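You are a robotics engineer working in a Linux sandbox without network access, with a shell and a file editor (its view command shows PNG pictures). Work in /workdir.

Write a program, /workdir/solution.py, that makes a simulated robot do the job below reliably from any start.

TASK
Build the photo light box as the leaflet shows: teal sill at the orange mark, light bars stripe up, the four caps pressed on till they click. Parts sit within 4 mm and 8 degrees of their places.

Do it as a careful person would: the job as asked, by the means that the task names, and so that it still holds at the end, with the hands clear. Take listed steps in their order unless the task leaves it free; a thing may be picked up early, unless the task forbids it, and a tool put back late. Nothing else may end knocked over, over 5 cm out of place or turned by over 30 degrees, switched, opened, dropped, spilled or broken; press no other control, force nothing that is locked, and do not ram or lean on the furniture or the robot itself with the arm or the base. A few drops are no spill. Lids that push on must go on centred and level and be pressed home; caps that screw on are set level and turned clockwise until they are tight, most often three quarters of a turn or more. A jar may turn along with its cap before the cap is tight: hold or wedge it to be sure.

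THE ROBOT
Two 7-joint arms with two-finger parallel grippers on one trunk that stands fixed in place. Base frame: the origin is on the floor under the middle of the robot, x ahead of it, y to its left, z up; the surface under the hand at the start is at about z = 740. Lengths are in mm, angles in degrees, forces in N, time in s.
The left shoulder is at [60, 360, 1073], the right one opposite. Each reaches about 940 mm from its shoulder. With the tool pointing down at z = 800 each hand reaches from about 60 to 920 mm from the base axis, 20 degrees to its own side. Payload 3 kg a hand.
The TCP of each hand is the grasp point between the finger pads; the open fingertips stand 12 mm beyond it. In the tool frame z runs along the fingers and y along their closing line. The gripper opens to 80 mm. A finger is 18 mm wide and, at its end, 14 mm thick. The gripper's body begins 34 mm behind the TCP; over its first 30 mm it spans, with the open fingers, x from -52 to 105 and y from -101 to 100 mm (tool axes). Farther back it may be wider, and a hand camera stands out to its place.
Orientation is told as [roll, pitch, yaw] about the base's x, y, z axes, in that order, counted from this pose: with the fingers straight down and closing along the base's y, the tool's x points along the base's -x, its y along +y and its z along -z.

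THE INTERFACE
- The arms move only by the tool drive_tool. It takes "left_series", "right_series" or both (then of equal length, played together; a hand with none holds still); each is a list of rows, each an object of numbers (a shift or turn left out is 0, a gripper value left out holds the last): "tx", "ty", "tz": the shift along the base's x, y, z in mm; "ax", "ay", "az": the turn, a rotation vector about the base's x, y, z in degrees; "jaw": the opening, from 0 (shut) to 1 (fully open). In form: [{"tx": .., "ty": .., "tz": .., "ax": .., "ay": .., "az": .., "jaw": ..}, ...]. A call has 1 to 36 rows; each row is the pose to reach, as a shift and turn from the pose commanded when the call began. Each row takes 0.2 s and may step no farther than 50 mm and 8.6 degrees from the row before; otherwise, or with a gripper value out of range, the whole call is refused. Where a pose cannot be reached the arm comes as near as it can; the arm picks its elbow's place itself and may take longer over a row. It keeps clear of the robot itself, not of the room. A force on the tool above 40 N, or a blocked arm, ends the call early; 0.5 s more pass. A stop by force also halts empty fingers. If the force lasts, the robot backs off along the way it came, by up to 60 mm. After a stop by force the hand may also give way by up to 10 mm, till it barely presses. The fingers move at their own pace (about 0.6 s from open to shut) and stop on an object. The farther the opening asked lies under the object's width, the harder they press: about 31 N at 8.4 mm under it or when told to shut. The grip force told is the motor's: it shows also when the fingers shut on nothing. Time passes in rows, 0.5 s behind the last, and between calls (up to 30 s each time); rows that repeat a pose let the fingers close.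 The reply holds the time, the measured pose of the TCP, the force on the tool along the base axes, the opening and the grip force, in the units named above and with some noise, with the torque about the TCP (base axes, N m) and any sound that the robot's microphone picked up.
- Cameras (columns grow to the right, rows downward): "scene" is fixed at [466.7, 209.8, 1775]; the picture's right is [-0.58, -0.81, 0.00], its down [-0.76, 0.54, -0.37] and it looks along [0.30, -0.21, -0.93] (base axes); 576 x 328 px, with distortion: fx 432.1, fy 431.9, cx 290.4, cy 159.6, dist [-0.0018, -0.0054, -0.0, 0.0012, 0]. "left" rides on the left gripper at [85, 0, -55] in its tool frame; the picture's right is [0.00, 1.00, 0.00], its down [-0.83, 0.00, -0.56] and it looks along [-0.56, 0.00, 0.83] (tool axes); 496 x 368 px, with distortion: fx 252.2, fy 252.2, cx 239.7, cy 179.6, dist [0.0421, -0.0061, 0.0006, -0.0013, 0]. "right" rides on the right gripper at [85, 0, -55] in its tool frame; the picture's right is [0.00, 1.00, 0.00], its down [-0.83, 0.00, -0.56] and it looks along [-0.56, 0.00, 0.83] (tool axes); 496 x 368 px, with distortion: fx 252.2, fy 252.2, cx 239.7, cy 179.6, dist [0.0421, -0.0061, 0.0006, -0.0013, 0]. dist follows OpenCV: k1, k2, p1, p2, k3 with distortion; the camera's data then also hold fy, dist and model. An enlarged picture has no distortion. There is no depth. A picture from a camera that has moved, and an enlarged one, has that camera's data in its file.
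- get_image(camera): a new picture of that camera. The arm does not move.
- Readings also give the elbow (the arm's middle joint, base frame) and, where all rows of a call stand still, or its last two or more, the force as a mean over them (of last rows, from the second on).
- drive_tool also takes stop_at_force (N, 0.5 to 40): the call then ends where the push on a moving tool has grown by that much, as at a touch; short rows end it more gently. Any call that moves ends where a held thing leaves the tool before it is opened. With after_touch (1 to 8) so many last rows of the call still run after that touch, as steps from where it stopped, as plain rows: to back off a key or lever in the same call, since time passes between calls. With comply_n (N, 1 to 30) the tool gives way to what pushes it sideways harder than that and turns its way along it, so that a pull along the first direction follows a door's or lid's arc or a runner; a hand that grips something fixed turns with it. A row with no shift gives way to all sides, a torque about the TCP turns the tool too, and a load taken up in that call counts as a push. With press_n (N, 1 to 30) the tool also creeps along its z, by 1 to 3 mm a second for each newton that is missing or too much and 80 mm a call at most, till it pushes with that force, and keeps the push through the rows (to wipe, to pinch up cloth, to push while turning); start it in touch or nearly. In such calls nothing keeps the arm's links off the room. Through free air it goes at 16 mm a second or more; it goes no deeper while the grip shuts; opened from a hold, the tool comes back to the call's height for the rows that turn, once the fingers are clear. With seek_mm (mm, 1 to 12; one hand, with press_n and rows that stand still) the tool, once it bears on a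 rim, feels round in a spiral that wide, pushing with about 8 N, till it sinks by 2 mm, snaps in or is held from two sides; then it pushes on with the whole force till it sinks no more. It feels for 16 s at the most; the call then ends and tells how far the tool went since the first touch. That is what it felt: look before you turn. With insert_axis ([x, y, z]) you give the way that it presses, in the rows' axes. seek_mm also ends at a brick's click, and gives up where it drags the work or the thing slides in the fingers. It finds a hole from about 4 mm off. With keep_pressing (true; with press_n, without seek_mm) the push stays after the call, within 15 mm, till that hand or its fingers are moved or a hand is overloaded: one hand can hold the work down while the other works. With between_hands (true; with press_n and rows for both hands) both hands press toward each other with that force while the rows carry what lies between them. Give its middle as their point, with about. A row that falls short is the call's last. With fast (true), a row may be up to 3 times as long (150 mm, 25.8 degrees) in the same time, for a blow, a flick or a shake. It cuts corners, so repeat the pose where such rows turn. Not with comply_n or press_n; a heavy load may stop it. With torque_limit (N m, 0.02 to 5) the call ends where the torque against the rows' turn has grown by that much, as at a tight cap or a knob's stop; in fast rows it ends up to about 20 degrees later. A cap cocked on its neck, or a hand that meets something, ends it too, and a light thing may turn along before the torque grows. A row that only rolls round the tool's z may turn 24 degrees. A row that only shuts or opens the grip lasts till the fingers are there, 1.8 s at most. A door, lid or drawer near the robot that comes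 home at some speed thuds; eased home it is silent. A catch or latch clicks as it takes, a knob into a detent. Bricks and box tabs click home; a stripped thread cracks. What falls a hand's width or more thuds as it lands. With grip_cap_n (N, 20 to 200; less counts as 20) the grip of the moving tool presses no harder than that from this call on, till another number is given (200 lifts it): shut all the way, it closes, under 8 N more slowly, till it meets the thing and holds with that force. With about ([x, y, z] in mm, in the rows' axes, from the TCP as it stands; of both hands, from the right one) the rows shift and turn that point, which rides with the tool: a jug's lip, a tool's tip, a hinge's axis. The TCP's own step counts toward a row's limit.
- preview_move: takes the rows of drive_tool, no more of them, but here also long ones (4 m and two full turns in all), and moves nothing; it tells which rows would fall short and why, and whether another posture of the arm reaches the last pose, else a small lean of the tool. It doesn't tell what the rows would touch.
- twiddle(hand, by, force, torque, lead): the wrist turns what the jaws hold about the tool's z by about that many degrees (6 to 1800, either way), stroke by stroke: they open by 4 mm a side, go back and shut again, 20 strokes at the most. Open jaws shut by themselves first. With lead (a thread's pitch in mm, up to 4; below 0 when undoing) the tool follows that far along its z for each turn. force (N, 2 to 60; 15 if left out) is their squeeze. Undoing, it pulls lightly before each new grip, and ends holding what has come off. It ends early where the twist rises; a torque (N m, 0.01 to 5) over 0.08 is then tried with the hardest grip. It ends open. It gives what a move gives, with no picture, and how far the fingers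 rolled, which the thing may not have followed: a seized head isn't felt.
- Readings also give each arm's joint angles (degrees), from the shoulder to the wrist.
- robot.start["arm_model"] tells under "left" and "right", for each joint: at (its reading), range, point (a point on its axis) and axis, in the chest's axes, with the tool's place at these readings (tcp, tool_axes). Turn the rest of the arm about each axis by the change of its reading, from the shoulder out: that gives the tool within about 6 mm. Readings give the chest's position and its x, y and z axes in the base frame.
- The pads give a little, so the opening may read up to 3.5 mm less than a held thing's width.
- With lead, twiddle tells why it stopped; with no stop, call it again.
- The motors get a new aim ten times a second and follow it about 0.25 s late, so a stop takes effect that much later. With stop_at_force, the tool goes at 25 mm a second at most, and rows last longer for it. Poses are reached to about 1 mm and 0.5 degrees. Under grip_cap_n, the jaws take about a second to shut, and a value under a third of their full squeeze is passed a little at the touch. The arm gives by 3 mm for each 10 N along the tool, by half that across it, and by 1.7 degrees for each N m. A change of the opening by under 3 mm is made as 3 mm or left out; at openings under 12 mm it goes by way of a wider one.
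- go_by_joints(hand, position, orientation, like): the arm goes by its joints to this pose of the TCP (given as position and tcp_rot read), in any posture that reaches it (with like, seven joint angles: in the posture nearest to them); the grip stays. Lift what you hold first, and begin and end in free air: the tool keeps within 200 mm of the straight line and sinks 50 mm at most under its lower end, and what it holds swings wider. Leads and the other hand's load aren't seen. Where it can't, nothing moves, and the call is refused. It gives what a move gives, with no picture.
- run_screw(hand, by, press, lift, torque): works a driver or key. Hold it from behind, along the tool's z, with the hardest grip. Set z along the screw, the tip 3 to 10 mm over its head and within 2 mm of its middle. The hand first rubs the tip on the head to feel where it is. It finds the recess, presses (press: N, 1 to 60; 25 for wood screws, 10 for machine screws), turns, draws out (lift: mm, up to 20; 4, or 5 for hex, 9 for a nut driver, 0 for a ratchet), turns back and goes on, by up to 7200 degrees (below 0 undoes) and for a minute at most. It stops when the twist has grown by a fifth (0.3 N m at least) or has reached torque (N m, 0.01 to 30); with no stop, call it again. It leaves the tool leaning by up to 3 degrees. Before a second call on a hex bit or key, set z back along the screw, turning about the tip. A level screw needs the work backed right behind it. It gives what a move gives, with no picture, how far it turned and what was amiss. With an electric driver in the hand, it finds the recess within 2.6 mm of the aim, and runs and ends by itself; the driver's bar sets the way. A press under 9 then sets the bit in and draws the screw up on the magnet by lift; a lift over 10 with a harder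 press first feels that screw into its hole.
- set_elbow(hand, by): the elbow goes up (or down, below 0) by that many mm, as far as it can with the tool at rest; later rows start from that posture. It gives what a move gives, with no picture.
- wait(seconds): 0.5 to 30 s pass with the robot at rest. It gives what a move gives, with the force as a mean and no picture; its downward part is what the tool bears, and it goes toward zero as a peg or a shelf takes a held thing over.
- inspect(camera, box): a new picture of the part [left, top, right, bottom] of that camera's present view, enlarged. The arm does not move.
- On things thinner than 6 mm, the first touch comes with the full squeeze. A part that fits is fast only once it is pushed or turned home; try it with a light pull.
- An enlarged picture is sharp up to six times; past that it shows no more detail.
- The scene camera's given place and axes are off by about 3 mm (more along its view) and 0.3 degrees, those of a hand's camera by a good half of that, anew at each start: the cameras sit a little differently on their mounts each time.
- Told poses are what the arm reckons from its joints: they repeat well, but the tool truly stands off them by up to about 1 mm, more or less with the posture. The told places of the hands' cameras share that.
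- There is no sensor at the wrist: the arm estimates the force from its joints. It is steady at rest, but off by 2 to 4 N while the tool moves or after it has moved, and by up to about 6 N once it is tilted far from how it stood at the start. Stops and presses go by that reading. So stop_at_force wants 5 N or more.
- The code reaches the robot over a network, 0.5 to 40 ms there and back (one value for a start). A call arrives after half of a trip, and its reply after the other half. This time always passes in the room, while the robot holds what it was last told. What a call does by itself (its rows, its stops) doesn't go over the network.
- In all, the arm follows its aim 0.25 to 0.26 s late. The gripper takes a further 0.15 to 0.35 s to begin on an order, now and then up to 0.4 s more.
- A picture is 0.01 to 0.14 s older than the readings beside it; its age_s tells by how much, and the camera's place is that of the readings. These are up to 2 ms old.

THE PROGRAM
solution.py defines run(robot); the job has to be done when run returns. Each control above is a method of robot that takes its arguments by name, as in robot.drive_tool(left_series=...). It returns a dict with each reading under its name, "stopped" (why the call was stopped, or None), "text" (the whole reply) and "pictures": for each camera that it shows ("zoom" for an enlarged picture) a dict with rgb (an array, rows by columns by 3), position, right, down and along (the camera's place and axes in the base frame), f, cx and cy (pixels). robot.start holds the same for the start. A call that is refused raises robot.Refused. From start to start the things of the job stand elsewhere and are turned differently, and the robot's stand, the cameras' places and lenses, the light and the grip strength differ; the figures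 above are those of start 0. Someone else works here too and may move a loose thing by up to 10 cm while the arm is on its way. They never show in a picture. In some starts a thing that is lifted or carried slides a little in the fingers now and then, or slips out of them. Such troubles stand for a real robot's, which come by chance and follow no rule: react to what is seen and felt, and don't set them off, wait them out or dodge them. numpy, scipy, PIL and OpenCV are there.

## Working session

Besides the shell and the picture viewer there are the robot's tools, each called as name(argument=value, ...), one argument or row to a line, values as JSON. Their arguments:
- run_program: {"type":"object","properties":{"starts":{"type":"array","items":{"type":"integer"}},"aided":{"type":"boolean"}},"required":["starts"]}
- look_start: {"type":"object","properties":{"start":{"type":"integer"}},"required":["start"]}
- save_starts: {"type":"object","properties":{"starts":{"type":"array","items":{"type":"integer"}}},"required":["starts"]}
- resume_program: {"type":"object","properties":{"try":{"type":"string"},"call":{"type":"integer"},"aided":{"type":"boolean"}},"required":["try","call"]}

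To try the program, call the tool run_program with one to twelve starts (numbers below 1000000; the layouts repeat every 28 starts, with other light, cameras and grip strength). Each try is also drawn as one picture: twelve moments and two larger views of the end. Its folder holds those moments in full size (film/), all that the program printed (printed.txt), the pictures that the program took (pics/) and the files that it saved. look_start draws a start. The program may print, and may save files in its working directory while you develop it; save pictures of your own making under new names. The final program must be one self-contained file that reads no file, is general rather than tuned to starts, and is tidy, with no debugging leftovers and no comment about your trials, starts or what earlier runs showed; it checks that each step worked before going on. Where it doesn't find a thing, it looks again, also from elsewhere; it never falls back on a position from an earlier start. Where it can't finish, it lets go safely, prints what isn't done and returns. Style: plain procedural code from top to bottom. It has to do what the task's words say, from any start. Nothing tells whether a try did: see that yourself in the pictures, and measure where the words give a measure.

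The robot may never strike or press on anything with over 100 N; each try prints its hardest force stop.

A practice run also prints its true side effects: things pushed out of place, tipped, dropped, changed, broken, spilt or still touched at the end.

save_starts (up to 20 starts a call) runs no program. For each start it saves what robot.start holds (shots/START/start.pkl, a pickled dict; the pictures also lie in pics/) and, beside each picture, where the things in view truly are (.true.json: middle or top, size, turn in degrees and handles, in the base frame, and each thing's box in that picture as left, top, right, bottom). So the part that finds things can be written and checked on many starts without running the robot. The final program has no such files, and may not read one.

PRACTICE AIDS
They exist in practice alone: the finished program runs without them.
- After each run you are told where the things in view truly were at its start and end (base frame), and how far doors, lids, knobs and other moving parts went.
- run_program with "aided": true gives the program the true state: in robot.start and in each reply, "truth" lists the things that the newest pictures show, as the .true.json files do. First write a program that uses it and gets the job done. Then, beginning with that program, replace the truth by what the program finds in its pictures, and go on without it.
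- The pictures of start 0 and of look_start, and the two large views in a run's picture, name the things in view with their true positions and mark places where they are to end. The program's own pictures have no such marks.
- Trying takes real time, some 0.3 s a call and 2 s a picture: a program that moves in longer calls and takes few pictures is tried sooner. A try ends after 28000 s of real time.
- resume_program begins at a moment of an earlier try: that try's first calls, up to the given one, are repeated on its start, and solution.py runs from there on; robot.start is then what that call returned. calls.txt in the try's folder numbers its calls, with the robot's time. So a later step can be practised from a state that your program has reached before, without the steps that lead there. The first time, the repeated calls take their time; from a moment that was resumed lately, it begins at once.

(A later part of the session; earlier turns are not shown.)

```bash
cd /workdir && ls -la src dev && wc -l src/*.py && cat dev/build.sh && cat src/a_geom.py src/b_parts.py
```

```text
dev:
total 132
drwxr-xr-x 2 agent agent 4096 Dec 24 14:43 .
drwxr-xr-x 8 agent agent 4096 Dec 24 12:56 ..
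-rw-r--r-- 1 agent agent 1649 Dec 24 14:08 bias.py
-rwxr-xr-x 1 agent agent  275 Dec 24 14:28 build.sh
-rw-r--r-- 1 agent agent 3309 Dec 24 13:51 bundle.py
-rw-r--r-- 1 agent agent  293 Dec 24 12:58 corr.pkl
-rw-r--r-- 1 agent agent  999 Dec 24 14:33 drops.py
-rw-r--r-- 1 agent agent  801 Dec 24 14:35 dropview.py
-rw-r--r-- 1 agent agent 1706 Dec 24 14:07 errs.py
-rw-r--r-- 1 agent agent 3260 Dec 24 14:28 hooks.py
-rw-r--r-- 1 agent agent 2737 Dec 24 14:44 lost_test.py
-rw-r--r-- 1 agent agent 1498 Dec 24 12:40 mini.py
-rw-r--r-- 1 agent agent  419 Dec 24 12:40 mont.py
-rw-r--r-- 1 agent agent 2887 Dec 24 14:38 plan_test.py
-rw-r--r-- 1 agent agent 2002 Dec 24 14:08 recal.py
-rw-r--r-- 1 agent agent   48 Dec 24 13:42 resume.txt
-rw-r--r-- 1 agent agent 1295 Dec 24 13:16 rim.py
-rw-r--r-- 1 agent agent 2815 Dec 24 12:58 shape.py
-rw-r--r-- 1 agent agent 1179 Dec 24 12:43 t1.py
-rw-r--r-- 1 agent agent 1356 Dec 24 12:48 t2.py
-rw-r--r-- 1 agent agent 1173 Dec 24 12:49 t3.py
-rw-r--r-- 1 agent agent 1342 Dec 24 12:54 t4.py
-rw-r--r-- 1 agent agent 1534 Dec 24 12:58 t5.py
-rw-r--r-- 1 agent agent 2990 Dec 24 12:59 t6.py
-rw-r--r-- 1 agent agent  540 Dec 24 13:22 t7.py
-rw-r--r-- 1 agent agent 1048 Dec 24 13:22 topview.py
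-rw-r--r-- 1 agent agent 2659 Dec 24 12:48 vis0.py
-rw-r--r-- 1 agent agent  266 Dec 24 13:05 x1.py
-rw-r--r-- 1 agent agent  659 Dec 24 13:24 x2.py
-rw-r--r-- 1 agent agent  684 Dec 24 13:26 x3.py
-rw-r--r-- 1 agent agent  355 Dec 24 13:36 x4.py
-rw-r--r-- 1 agent agent 2191 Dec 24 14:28 x5.py
-rw-r--r-- 1 agent agent 2548 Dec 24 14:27 x6.py

src:
total 88
drwxr-xr-x 2 agent agent  4096 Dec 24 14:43 .
drwxr-xr-x 8 agent agent  4096 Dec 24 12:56 ..
-rw-r--r-- 1 agent agent  3525 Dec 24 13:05 a_geom.py
-rw-r--r-- 1 agent agent  7223 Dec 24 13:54 b_parts.py
-rw-r--r-- 1 agent agent  7141 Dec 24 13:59 c_fit.py
-rw-r--r-- 1 agent agent  9691 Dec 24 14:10 d_arm.py
-rw-r--r-- 1 agent agent 15366 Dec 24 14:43 e_look.py
-rw-r--r-- 1 agent agent  7035 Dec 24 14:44 e_lost.py
-rw-r--r-- 1 agent agent  4860 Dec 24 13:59 f_plan.py
-rw-r--r-- 1 agent agent 11924 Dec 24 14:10 g_build.py
-rw-r--r-- 1 agent agent   529 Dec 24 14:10 h_run.py
  109 src/a_geom.py
  143 src/b_parts.py
  139 src/c_fit.py
  238 src/d_arm.py
  299 src/e_look.py
  129 src/e_lost.py
   94 src/f_plan.py
  252 src/g_build.py
   13 src/h_run.py
 1416 total
#!/bin/bash
cd /workdir; cat src/*.py > solution.py
for f in "$@"; do cat $f >> solution.py; done
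python3 -c "import runpy;assert 'run' in runpy.run_path('solution.py');print('built')"
python3 -m pyflakes solution.py 2>/dev/null | grep -v "redefinition\|imported but" | head
from types import SimpleNamespace

import cv2
import numpy as np
from scipy.optimize import least_squares
from scipy.spatial.transform import Rotation

# ---------------------------------------------------------------- poses and solids
# A pose is a 4 x 4 matrix. A solid is (pose of its middle, half sizes, whether it is round).

UP = np.array([0.0, 0.0, 1.0])


def pose(place=(0, 0, 0), turn=(0, 0, 0)):
    T = np.eye(4)
    T[:3, :3] = cv2.Rodrigues(np.radians(np.array(turn, float)))[0]
    T[:3, 3] = place
    return T


def flat(place, yaw=0.0):
    return pose(place, (0, 0, yaw))


def raised(T, height):
    return pose(height * UP) @ T


def inv(T):
    return np.linalg.inv(T)


def put(T, points):
    return np.asarray(points, float) @ T[:3, :3].T + T[:3, 3]


def turn_of(T):
    return Rotation.from_matrix(T[:3, :3]).as_rotvec(degrees=True)


def yaw_of(T):
    return np.degrees(np.arctan2(T[1, 0], T[0, 0]))


def norm(v):
    return np.linalg.norm(v, axis=-1)


def unit(v):
    return v / np.maximum(norm(v), 1e-9)[..., None]


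def dot(a, b):
    return (a * b).sum(-1, keepdims=True)


def wrap(angle):
    return (angle + 180) % 360 - 180


def block(x, y, z):
    """A box from its three ranges; a single number stands for a range about zero."""
    ends = np.array([(-r, r) if np.isscalar(r) else sorted(r) for r in (x, y, z)], float)
    return pose(ends.mean(1)), (ends[:, 1] - ends[:, 0]) / 2, False


def drum(radius, z):
    return block(radius, radius, z)[:2] + (True,)


def moved(T, solids):
    return [(T @ at, half, is_round) for at, half, is_round in solids]


def gaps(poses, halves, solids):
    """For each set of boxes (poses: sets x boxes x 4 x 4), its least gap to the solids, up to 30 mm."""
    least = np.full(len(poses), 30.0)
    if not solids:
        return least
    others, sizes = np.array([s[0] for s in solids]), np.array([s[1] for s in solids])
    extent = np.einsum("pbij,bj->pbi", np.abs(poses[..., :3, :3]), halves)[:, :, None]
    extent = extent + np.einsum("sij,sj->si", np.abs(others[:, :3, :3]), sizes)
    apart = poses[:, :, None, :3, 3] - others[:, :3, 3]
    p, b, s = np.nonzero((np.abs(apart) - extent).max(-1) < 30)
    mine, theirs = poses[p, b, :3, :3].transpose(0, 2, 1), others[s, :3, :3].transpose(0, 2, 1)
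    axes = np.concatenate([mine, theirs, np.cross(mine[:, :, None], theirs[:, None]).reshape(-1, 9, 3)], 1)
    axes = axes / np.maximum(norm(axes), 1e-3)[..., None]
    gap = np.abs(axes @ apart[p, b, s][..., None]) - np.abs(axes @ mine.transpose(0, 2, 1)) @ halves[b][..., None]
    gap -= np.abs(axes @ theirs.transpose(0, 2, 1)) @ sizes[s][..., None]
    np.minimum.at(least, p, gap[..., 0].max(1, initial=-99))
    return least


def hidden(eye, points, solids, grow):
    """Which of the points lie behind one of the solids, grown by that much."""
    out = np.zeros(len(points), bool)
    for at, half, is_round in solids:
        start = (eye - at[:3, 3]) @ at[:3, :3]
        way = (points - eye) @ at[:3, :3] + 1e-9
        ends = np.stack([(-half - grow - start) / way, (half + grow - start) / way])
        enter, leave = ends.min(0).max(1), ends.max(0).min(1)
        if is_round:
            a, b = (way[:, :2] ** 2).sum(1), way[:, :2] @ start[:2]
            root = np.sqrt(np.maximum(b * b - a * (start[:2] @ start[:2] - (half[0] + grow) ** 2), 0))
            enter, leave = np.maximum(enter, (-b - root) / a), np.minimum(leave, (-b + root) / a)
        out |= np.maximum(enter, 0) < np.minimum(leave, 1)
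    return out


# ---------------------------------------------------------------- the kit
# Each part has its origin in the middle of its underside, z up and x along its length. An outline gives,
# for an eye in that frame, rows of (edge point, edge direction) and the solids that may hide them.

TABLE = 740.0
FELT = TABLE + 8
DECK = 32.0             # the top of the base
PITCH = 75.0            # from the middle of the base to a socket, along each side
SHOULDER = 131.7        # the length of a post without its pin
POST_LENGTH = 159.0
SOCKET_DEPTH = 26.0
POST_TOP = DECK - SOCKET_DEPTH + SHOULDER
SIGNS = (-1, 1)


def line(a, b, count):
    a, b = np.array(a, float), np.array(b, float)
    return np.c_[a + (b - a) * (np.arange(count)[:, None] + 0.5) / count, np.tile(unit(b - a), (count, 1))]


def rectangle(x, y, z, counts, trim, middle=(0, 0)):
    rows = np.vstack([line((trim - x, s * y, z), (x - trim, s * y, z), counts[0]) for s in SIGNS]
                     + [line((s * x, trim - y, z), (s * x, y - trim, z), counts[1]) for s in SIGNS])
    return rows + np.r_[middle, 0, 0, 0, 0]


def ring(radius, z, count, x=0.0):
    t = np.arange(count) * 2 * np.pi / count
    return np.c_[x + radius * np.cos(t), radius * np.sin(t), np.full(count, z), -np.sin(t), np.cos(t), 0 * t]


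def flanks(radius, z, count, eye):
    """The two lines along which the eye sees an upright cylinder end."""
    angles = np.arctan2(eye[1], eye[0]) + np.arccos(radius / max(norm(eye[:2]), radius)) * np.array(SIGNS)
    return np.vstack([line((x, y, z[0]), (x, y, z[1]), count)
                      for x, y in zip(radius * np.cos(angles), radius * np.sin(angles))])


def all_round(rows):
    return np.vstack([np.c_[put(T, rows[:, :3]), put(T, rows[:, 3:])]
                      for T in (flat((0, 0, 0), yaw) for yaw in (0, 90, 180, 270))])


def fixed(rows, solids=()):
    return lambda eye: (np.vstack(rows), solids)


BASE_EDGES = [all_round(rectangle(9.5, 9.5, DECK, (8, 8), 1.2, (PITCH, PITCH))),
              rectangle(95, 95, DECK, (36, 36), 9), line((-87.1, -48, DECK), (-87.1, 48, DECK), 20),
              *(line((-93.5, s * 49.75, DECK), (-88, s * 49.75, DECK), 3) for s in SIGNS)]
POST_EDGES = all_round(np.vstack(
    [line((9, 9, 3), (9, 9, SHOULDER - 2), 30), line((4.5, -1.8, SHOULDER), (4.5, 1.8, SHOULDER), 3)]
    + [rows for s in SIGNS for rows in (line((9, s * 2.3, 3), (9, s * 2.3, SHOULDER - 2), 16),
                                        line((9, s * 2.8, SHOULDER), (9, s * 8.5, SHOULDER), 5),
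                                        line((5, s * 2.3, SHOULDER), (8.5, s * 2.3, SHOULDER), 3),
                                        line((9, s * 2.8, 0), (9, s * 8.5, 0), 6))]))
POST_BODY = [block((i * 2.3, i * 9), (j * 2.3, j * 9), (0, SHOULDER)) for i in SIGNS for j in SIGNS] + [
    block(4.5, 4.5, (0, SHOULDER)), drum(4, (SHOULDER, POST_LENGTH - 2.3))]


def post_outline(eye):
    return np.vstack([POST_EDGES, ring(1.75, POST_LENGTH, 8), ring(4, POST_LENGTH - 2.3, 20),
                      flanks(4, (SHOULDER + 2, POST_LENGTH - 3), 9, eye)]), POST_BODY


def round_outline(radius, top_radius, foot, rim, top):
    return lambda eye: (np.vstack([ring(top_radius, top, 36), ring(radius, rim, 36), ring(radius, foot, 36),
                                   flanks(radius, (foot + 1, rim - 1), 6, eye)]), [drum(radius, (foot, rim))])


def slab_outline(height):
    return fixed([rectangle(69.45, 1.5, z, (24, 10), 0.4) for z in (0, height)]
                 + [line((i * 69.45, j * 1.5, 1), (i * 69.45, j * 1.5, height - 1), 14) for i in SIGNS for j in SIGNS],
                 [block(69.45, 1.5, (0, height))])


def beam_outline(height, *more):
    return fixed([rectangle(87, 11, height, (36, 8), 4), ring(4.7, height, 20, PITCH),
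                  ring(4.7, height, 20, -PITCH), *more])


def plinth_outline(eye):
    return np.vstack([ring(24, 22, 48), ring(26, 22, 48), ring(27, 0, 48), flanks(27, (1, 20), 6, eye)]), [drum(26.8, (0, 21))]


def roof_outline(eye):
    rows, knob = round_outline(11, 9.1, 14, 23.7, 26)(eye)
    return np.vstack([rectangle(84, 62, 8, (30, 24), 2), rows[36:]]), knob


def kind(outline, solids, width, grip_height, turns, rest, tips):
    """width and grip_height: where the pads take it; turns: how many turns about z look alike;
    rest: its height on the tray; tips: its points that have to meet something."""
    return SimpleNamespace(outline=outline, solids=solids, width=width, grip_height=grip_height, turns=turns,
                           rest=rest, tips=np.array(tips, float))


MIDDLE, ENDS, HOLES = [(0, 0, 0)], [(-69.5, 0, 0), (69.5, 0, 0)], [(-PITCH, 0, 0), (PITCH, 0, 0)]
KINDS = dict(
    base=kind(fixed(BASE_EDGES), [block(95, 95, (0, DECK)), drum(5, (DECK, 44))], 10, 42, 1, TABLE, MIDDLE),
    plinth=kind(plinth_outline, [drum(27, (0, 22))], 54, 15, 24, FELT, MIDDLE),
    post=kind(post_outline, [block(9, 9, (0, SHOULDER)), drum(4, (SHOULDER, POST_LENGTH))], 18, 125, 4, FELT, MIDDLE),
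    backdrop=kind(slab_outline(105), [block(69.5, 1.5, (0, 105))], 3, 95, 2, FELT, ENDS),
    diffuser=kind(slab_outline(105), [block(69.5, 1.5, (0, 105))], 3, 95, 2, FELT, ENDS),
    sill=kind(slab_outline(28), [block(69.5, 1.5, (0, 28))], 3, 19, 2, FELT, ENDS),
    rail=kind(beam_outline(8), [block(87, 11, (0, 8))], 22, 4, 2, FELT + 8, HOLES),
    bar=kind(beam_outline(10, rectangle(40.1, 3, 10, (16, 4), 0.7)), [block(87, 11, (0, 10))], 22, 5, 2,
             FELT + 8, HOLES),
    cap=kind(round_outline(9, 7, 0.2, 12, 14), [drum(9, (0, 14))], 18, 10, 24, FELT, MIDDLE),
    roof=kind(roof_outline, [block(84, 62, (5, 8)), drum(11, (8, 26))], 22, 20, 2, FELT,
              [(-84, 0, 0), (84, 0, 0)]))
SLABS = ("backdrop", "diffuser", "sill")
BEAMS = ("rail", "bar")

# The two trays, each named for the parts in its first two rests. x runs from the first rest to the back.
TRAYS = dict(
    rail=dict(x=(-20, 290), y=(-173, 107),
              holds=[("rail", 0, 0), ("rail", 52, 0), ("sill", 100.4, 21), ("diffuser", 150.4, 21),
                     ("diffuser", 205.4, 21), ("backdrop", 260.4, 21), ("post", 190, -146), ("post", 260, -146)]),
    bar=dict(x=(-20, 290), y=(-140, 140), holds=[("bar", 0, 0), ("bar", 52, 0), ("post", 190, 112), ("post", 260, 112)]))


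def holder_solids(name):
    if name == "post":
        return [block(15, 15, (0, 17))]
    if name in SLABS:
        return [block((s * 38, s * 53), 8, (0, 11)) for s in SIGNS]
    return [block((s * 38, s * 54), 10, (0, 8)) for s in SIGNS]


# The leaflet's steps: each kind of part and its places. The base's x runs from the orange mark to the back.
CORNERS = [(i * PITCH, j * PITCH) for i in SIGNS for j in SIGNS]
STEPS = [("plinth", [flat((0, 0, DECK))]),
         ("post", [flat((x, y, DECK - SOCKET_DEPTH)) for x, y in CORNERS]),
         ("backdrop", [flat((PITCH, 0, DECK), 90)]),
         ("diffuser", [flat((0, s * PITCH, DECK)) for s in SIGNS]),
         ("sill", [flat((-PITCH, 0, DECK), 90)]),
         ("rail", [flat((0, s * PITCH, POST_TOP)) for s in SIGNS]),
         ("bar", [flat((s * PITCH, 0, POST_TOP + 8), 90) for s in SIGNS]),
         ("cap", [flat((x, y, POST_TOP + 18)) for x, y in CORNERS]),
         ("roof", [flat((0, 0, POST_TOP + 3), 90)])]
```

```bash
cd /workdir && cat src/c_fit.py src/d_arm.py
```

```text
# ---------------------------------------------------------------- fitting edges to pictures

def project(view, points):
    q = (np.asarray(points, float) - view["eye"][:3, 3]) @ view["eye"][:3, :3]
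    depth = np.maximum(q[..., 2], 1e-3)
    x, y = np.clip(q[..., 0] / depth, -3, 3), np.clip(q[..., 1] / depth, -3, 3)
    if view["dist"] is not None:
        k1, k2, p1, p2, k3 = view["dist"]
        r = np.minimum(x * x + y * y, 2)
        s = 1 + r * (k1 + r * (k2 + r * k3))
        x, y = x * s + 2 * p1 * x * y + p2 * (r + 2 * x * x), y * s + p1 * (r + 2 * y * y) + 2 * p2 * x * y
    return np.stack([x * view["f"] + view["cx"], y * view["f"] + view["cy"]], -1)


def inside(view, pixels, border):
    size = np.array(view["image"].shape[1::-1])
    return ((pixels > border) & (pixels < size - 1 - border)).all(-1)


def sample(image, pixels):
    pixels = pixels.astype(np.float32)
    return cv2.remap(image, pixels[..., 0], pixels[..., 1], cv2.INTER_LINEAR, borderMode=cv2.BORDER_REPLICATE)


def slopes(view, blur):
    """The picture's colour gradients along its rows and columns at that scale."""
    blur = round(float(np.clip(blur, 0.7, 5)) * 2 + 0.01) / 2
    if blur not in view:
        image = cv2.GaussianBlur(view["image"], (0, 0), blur)
        view[blur] = [cv2.Sobel(image, cv2.CV_32F, a, 1 - a, ksize=1) * (blur + 0.5) for a in (1, 0)]
    return view[blur]


def edge_strength(view, blur, pixels, across):
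    """The step in colour at these pixels, taken across each point's edge."""
    gx, gy = slopes(view, blur)
    return norm(sample(gx, pixels) * across[:, None, None, 0] + sample(gy, pixels) * across[:, None, None, 1])


def edge_points(view, outline, T, cover):
    """The visible points of an outline: their pixels, normals and motion with the pose."""
    eye = view["eye"][:3, 3]
    rows, own = outline(put(inv(T), eye))
    world = put(T, rows[:, :3])
    pixels = project(view, world)
    keep = inside(view, pixels, 4)
    keep[keep] = ~(hidden(eye, world[keep], moved(T, own), -0.2) | hidden(eye, world[keep], cover, 0.8))
    rows, pixels = rows[keep], pixels[keep]
    along = project(view, put(T, rows[:, :3] + 0.01 * rows[:, 3:])) - pixels
    along /= np.maximum(norm(along), 1e-9)[:, None]
    motion = np.stack([project(view, put(T @ pose(d[:3], d[3:]), rows[:, :3])) - pixels
                       for d in 0.01 * np.eye(6)], -1) * 100
    scale = view["f"] / np.median(norm(world[keep] - eye)) if keep.any() else 1.0
    return dict(view=view, rows=rows, pixels=pixels, along=along, across=along[:, ::-1] * (-1, 1), motion=motion, scale=scale)


def nearest_edges(points, reach):
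    """For each point, how far across its edge the picture's edge lies, and how clear that is."""
    reach = max(reach * points["scale"], 2.0)
    steps = np.arange(-np.ceil(reach) - 1, np.ceil(reach) + 1.1, 0.5)
    line = points["pixels"][:, None] + steps[None, :, None] * points["across"][:, None]
    stride = max(0.4 * points["scale"], 1.0) * points["along"][:, None]
    strength = sum(edge_strength(points["view"], 0.12 * points["scale"], line + k * stride, points["across"])
                   for k in (-1, 0, 1)) / 3
    before, middle, after = strength[:, :-2], strength[:, 1:-1], strength[:, 2:]
    merit = np.sqrt(middle) * ((middle >= before) & (middle > after)) / (1 + (steps[1:-1] / reach) ** 2)
    pick = np.arange(len(merit)), merit.argmax(1)
    bend = np.minimum(before[pick] - 2 * middle[pick] + after[pick], -1e-6)
    offset = steps[1:-1][pick[1]] + 0.25 * np.clip((before[pick] - after[pick]) / bend, -1, 1)
    return offset, np.clip((middle[pick] - 6) / 24, 0, 1) * (merit[pick] > 0)


def refine(views, outline, guess, spread, cover, change, reaches):
    """Improves a change of pose by robust least squares; also gives the share of edges that agree."""
    support = weight = 0.0
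    for reach in reaches:
        normal = np.diag(1 / np.maximum(spread, 1e-4) ** 2)
        pull = -normal @ change
        support = weight = count = 0.0
        for view in views:
            points = edge_points(view, outline, guess @ pose(change[:3], change[3:]), cover)
            if not len(points["pixels"]):
                continue
            offset, clear = nearest_edges(points, reach)
            slope = np.einsum("ni,nij->nj", points["across"], points["motion"])
            noise = max(0.5, 0.12 * points["scale"])
            w = clear / (1 + (offset / max(noise, 0.35 * reach * points["scale"])) ** 2) / (2.5 * noise) ** 2
            normal += slope.T @ (slope * w[:, None])
            pull += slope.T @ (offset * w)
            weight += (clear * np.exp(-0.5 * (offset / (1.8 * noise)) ** 2)).sum()
            count += len(offset)
        change = change + np.linalg.solve(normal, pull)
        support = weight / max(count, 12)
    return change, support, np.sqrt(np.diag(np.linalg.inv(normal)))


def about(outline, pivot):
    """The same outline, told in a frame that stands at the pivot."""
    back = inv(pivot)

    def turned(eye):
        rows, solids = outline(put(pivot, eye))
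        return np.c_[put(back, rows[:, :3]), rows[:, 3:] @ back[:3, :3].T], moved(back, solids)
    return turned


def fit(views, outline, guess, spread, cover=(), search=None, pivot=np.eye(4)):
    """The pose near a guess at which an outline matches the pictures best.

    spread: how far the guess may be off (mm and degrees, in the pivot's axes); search: the same for a wider,
    coarse search that comes first. Gives the pose, the share of edges that agree and the doubt left.
    """
    spread, outline, guess = np.array(spread, float), about(outline, pivot), guess @ pivot
    starts = [np.zeros(6)]
    if search is not None:
        search = np.array(search, float)
        sets = [p for p in (edge_points(v, outline, guess, cover) for v in views) if len(p["pixels"])]
        random = np.random.default_rng(0)
        tries, size = random.uniform(-1, 1, (3000, 6)) * search, search / 8
        for blur in (0.7, 0.4, 0.25):
            score = np.zeros(len(tries))
            for p in sets:
                some = slice(None, None, len(p["pixels"]) // 120 + 1)
                pixels = p["pixels"][some, None] + np.einsum("nij,kj->nki", p["motion"][some], tries)
                strength = edge_strength(p["view"], blur * p["scale"], pixels, p["across"][some])
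                score += (strength / (strength + 40)).sum(0) * some.step
            starts = []
            for candidate in tries[np.argsort(-score)[:400]]:
                if len(starts) < 5 and all((np.abs(candidate - s) > search / 6).any() for s in starts):
                    starts.append(candidate)
            tries = np.repeat(starts, 200, 0) + random.normal(size=(200 * len(starts), 6)) * size
            size = size / 2.5
        spread = np.maximum(spread, search)
    results = [refine(views, outline, guess, spread, cover, s, (1.2, 0.8, 0.6)) for s in starts]
    change = max(results, key=lambda r: r[1])[0]
    change, support, doubt = refine(views, outline, guess, spread, cover, change, (0.5, 0.4, 0.4))
    return guess @ pose(change[:3], change[3:]) @ inv(pivot), support, doubt


# ---------------------------------------------------------------- the arms

HANDS = ("left", "right")
SIDE = dict(left=1, right=-1)
DOWN = pose(turn=(0, 180, 0))           # the tool pointing down, its camera on the -x side
PAD = 3.2                               # the middle of the pads lies so far beyond the TCP
STRETCH_LIMIT = 712.0                   # from shoulder to wrist
TWIST_LIMIT = 158.0                     # the last joint, from the middle of its range
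PALM = [block(23, 103, (-34, -60)), block(32, 103, (-60, -104)), block((-53, -30), 16, (-44, -84)),
        (pose((94, 0, -67), (0, -34, 0)), np.array([13.0, 14, 13]), False),
        (pose((56, 0, -84), (0, -22, 0)), np.array([32.0, 7, 6]), False),
        block(45, 45, (-104, -255)), block(28, 92, (-104, -160))]

S = SimpleNamespace()                   # what is known of the robot and the things in this run


class Trouble(Exception):
    """A step did not work out."""


def act(name, **arguments):
    reply = getattr(S.robot, name)(**arguments)
    if "left_position" in reply:
        S.now = reply
    return reply


def tool(hand):
    T = pose(S.now[hand + "_position"])
    T[:3, :3] = Rotation.from_euler("xyz", S.now[hand + "_tcp_rot"], degrees=True).as_matrix()
    return T @ DOWN


def opening(hand):
    return S.now[hand + "_grip_width"]


def finger_solids(width):
    return [solid for s in SIGNS for solid in (
        block(9.5, (s * (width / 2 - 1), s * (width / 2 + 14.5)), (-6, 12)),
        block(11, (s * (width / 2 + 5), s * (width / 2 + 21)), (-6, -16)),
        block(11, (s * (width / 2 + 8), s * (width / 2 + 27)), (-16, -34)))]


def posture(hand, tools):
    """For tool poses, with the elbow up: the arm's stretch, the last joint's twist, the wrist and the forearm."""
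    z = tools[:, :3, 2]
    hub = tools[:, :3, 3] - 207 * z - S.shoulder[hand]
    forearm = unit(hub)
    for _ in range(3):
        outward = unit(forearm - dot(forearm, z) * z)
        wrist = hub - 88 * outward
        span, way = norm(wrist), unit(wrist)
        dip = np.arccos(np.clip((393 ** 2 + span ** 2 - 327 ** 2) / (786 * span), -1, 1))[:, None] + 0.21
        forearm = np.cos(dip) * way + np.sin(dip) * unit(way[:, 2:] * way - UP)
    x = tools[:, :3, 0]
    twist = np.degrees(np.arctan2(dot(np.cross(outward, x), z), -dot(outward, x)))[:, 0]
    return span, wrap(twist + 45 * SIDE[hand]), wrist + S.shoulder[hand], way


def arm_boxes(hand, tools, solids):
    """The boxes of the solids that ride on the tool, and of the wrist and forearm, at these tool poses."""
    _, _, wrist, way = posture(hand, tools)
    link = np.tile(np.eye(4), (len(tools), 1, 1))
    along = unit(way - 0.2 * UP)
    across = unit(np.cross(UP, along))
    link[:, :3] = np.stack([along, across, np.cross(along, across), wrist - 90 * along], -1)
    poses = np.concatenate([tools[:, None] @ np.array([s[0] for s in solids]), link[:, None]], 1)
    return poses, np.array([s[1] for s in solids] + [(155, 75, 58)])


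def part_solids(leave_out=()):
    return [solid for part in S.parts if not any(part is other for other in leave_out) and part is not S.held
            for solid in moved(part.at, KINDS[part.kind].solids)]


def carried():
    return moved(S.held.in_hand, KINDS[S.held.kind].solids) if S.held else []


def clearance(hand, tools, width, load=(), leave_out=()):
    """How far the arm and its load stay from everything else at each of these tool poses."""
    other = HANDS[hand == "left"]
    poses, halves = arm_boxes(other, tool(other)[None], PALM)
    room = S.furniture + part_solids(leave_out)
    if other == S.busy:
        poses, halves = arm_boxes(other, parking(other)[None], PALM)
    room = room + [(at, half + 15, False) for at, half in zip(poses[0], halves)]
    return gaps(*arm_boxes(hand, np.array(tools), PALM + finger_solids(width) + list(load)), room)


def in_reach(hand, tools, spare=0.0):
    span, twist, _, _ = posture(hand, np.array(tools))
    return (span < STRETCH_LIMIT - spare) & (np.abs(twist) < TWIST_LIMIT - spare)


def drawn_in(hand, T):
    """The pose, shifted toward the shoulder as far as it takes to be well in reach."""
    inward = pose(4 * unit((S.shoulder[hand] - T[:3, 3]) * (1, 1, 0)))
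    while posture(hand, T[None])[0][0] > STRETCH_LIMIT - 8:
        T = inward @ T
    return T


def coordinates(hand, T):
    """Place, tilt and yaw of a tool pose; the yaw is counted the way that the wrist can turn."""
    axis = np.cross(-UP, T[:3, 2])
    tilt = unit(axis) * np.degrees(np.arctan2(norm(axis), -T[2, 2]))
    _, twist, _, way = posture(hand, T[None])
    about = np.degrees(np.arctan2(way[0, 1], way[0, 0])) + twist[0] - 45 * SIDE[hand]
    return np.r_[T[:3, 3], tilt[:2], about + wrap(yaw_of(pose(turn=-tilt) @ T @ DOWN) - about)]


def between(hand, start, end, step, eased=True):
    """Tool poses from start to end, at most step mm apart."""
    a, b = coordinates(hand, start), coordinates(hand, end)
    rows = max(norm(b[:3] - a[:3]) / step, (norm(b[3:5] - a[3:5]) + abs(b[5] - a[5])) / min(8, step), 0.5)
    count = int(np.ceil(rows * 1.3 if eased else rows))
    t = np.arange(1, count + 1) / count
    t = t - 0.045 * np.sin(2 * np.pi * t) if eased else t
    return [pose(c[:3], (c[3], c[4], 0)) @ flat((0, 0, 0), c[5]) @ DOWN for c in a + t[:, None] * (b - a)]


def drive(hand, poses, **options):
    """Takes the tool through the poses; tells why it stopped early, if it did."""
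    start = tool(hand)
    for first in range(0, len(poses), 36):
        rows = [dict(zip(("tx", "ty", "tz", "ax", "ay", "az"),
                         map(float, np.r_[T[:3, 3] - start[:3, 3], turn_of(T @ inv(start))])))
                for T in poses[first:first + 36]]
        reply = act("drive_tool", **{hand + "_series": rows}, **options)
        S.heard += reply["text"]
        if reply["stopped"]:
            return reply["stopped"]
        start = poses[first:first + 36][-1]
    return None


def shift(hand, by, step, **options):
    start = tool(hand)
    return drive(hand, between(hand, start, pose(by) @ start, step, eased=False), **options)


def rest():
    act("wait", seconds=0.5)


def set_opening(hand, width):
    act("drive_tool", **{hand + "_series": [dict(jaw=float(np.clip(width / 80, 0, 1)))] * 2})


def holding(hand, extra=0.0):
    slack = 1.5 if S.held.kind in SLABS else 3.5
    return -slack < opening(hand) - KINDS[S.held.kind].width + 0.5 < slack + extra


def follow(hand, stops, step):
    """Moves through free air by way of these poses."""
    poses = [tool(hand)]
    for stop in stops:
        poses += between(hand, poses[-1], stop, step) + [stop]
    stopped = drive(hand, poses[1:])
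    if stopped:
        raise Trouble(f"the {hand} arm was stopped: {stopped}")
    if norm(tool(hand)[:3, 3] - stops[-1][:3, 3]) > 12 or norm(turn_of(inv(stops[-1]) @ tool(hand))) > 4:
        raise Trouble(f"the {hand} arm fell short")


def route(hand, goal):
    """The poses by way of which the hand gets to the goal with room to spare."""
    start, width, load = tool(hand), opening(hand), carried()
    ends = clearance(hand, [start, goal], width, load)
    options = [[goal]]
    for height in np.arange(max(start[2, 3], goal[2, 3]), 1200, 30):
        over = [drawn_in(hand, raised(T, height - T[2, 3])) for T in (start, goal)]
        options.append([over[0], over[1], goal])
    best, least = None, -np.inf
    for stops in options:
        poses = [start]
        for stop in stops:
            poses += between(hand, poses[-1], stop, 12, eased=False)
        poses = np.array(poses)
        wanted = np.full(len(poses), 22.0)
        for end, gap in zip((start, goal), ends):
            aside = norm(poses[:, :2, 3] - end[:2, 3]) + 2 * norm(poses[:, :3, 0] - end[:3, 0]) * 50
            wanted = np.minimum(wanted, gap - 1.5 + 0.25 * aside)
        spare = (clearance(hand, poses, width, load) - wanted).min()
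        spare = min(spare, STRETCH_LIMIT + 4 - posture(hand, poses[1:])[0].max())
        if spare > least:
            best, least = stops, spare
        if spare >= 0:
            break
    if least < -12:
        raise Trouble(f"the {hand} hand has no free way")
    return best


def parking(hand):
    return flat(S.shoulder[hand], 15 * SIDE[hand]) @ pose((590, 0, 0)) @ DOWN


def twisted(hand):
    return abs(S.now[hand + "_joint angles"][2]) > 25


def park():
    """Takes the hand that worked last out of the way, and sets its arm upright again."""
    hand = S.busy
    if hand:
        follow(hand, route(hand, parking(hand)), 42)
        if twisted(hand):
            act("go_by_joints", hand=hand, position=[float(v) for v in parking(hand)[:3, 3]],
                orientation=[0, 0, 15 * SIDE[hand]], like=[-15, 12, 0, 105, 0, 62, 0])
        S.busy = None


def travel(hand, goal):
    if S.busy != hand:
        park()
    S.busy = hand
    follow(hand, route(hand, goal), 30 if S.held else 42)


def align(hand, goal, points, tolerance):
    """Creeps up on a tool pose till these points of the tool are level with their places to the tolerance."""
    for attempt in range(10):
        now = tool(hand)
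        error = put(goal, points) - put(now, points)
        turn = turn_of(goal @ inv(now))
        if norm(error[:, :2]).max() < tolerance * (1 + attempt / 8) and abs(error[:, 2].mean()) < 1 and norm(turn) < 0.7:
            return
        middle = put(now, points).mean(0)
        turn = turn * (1 if norm(turn) > 0.45 else UP * (len(points) > 1))
        step = pose(middle + error.mean(0), turn) @ pose(-middle) @ now
        if drive(hand, between(hand, now, step, 10, eased=False) + [step]):
            raise Trouble(f"the {hand} arm was stopped while lining up")
```

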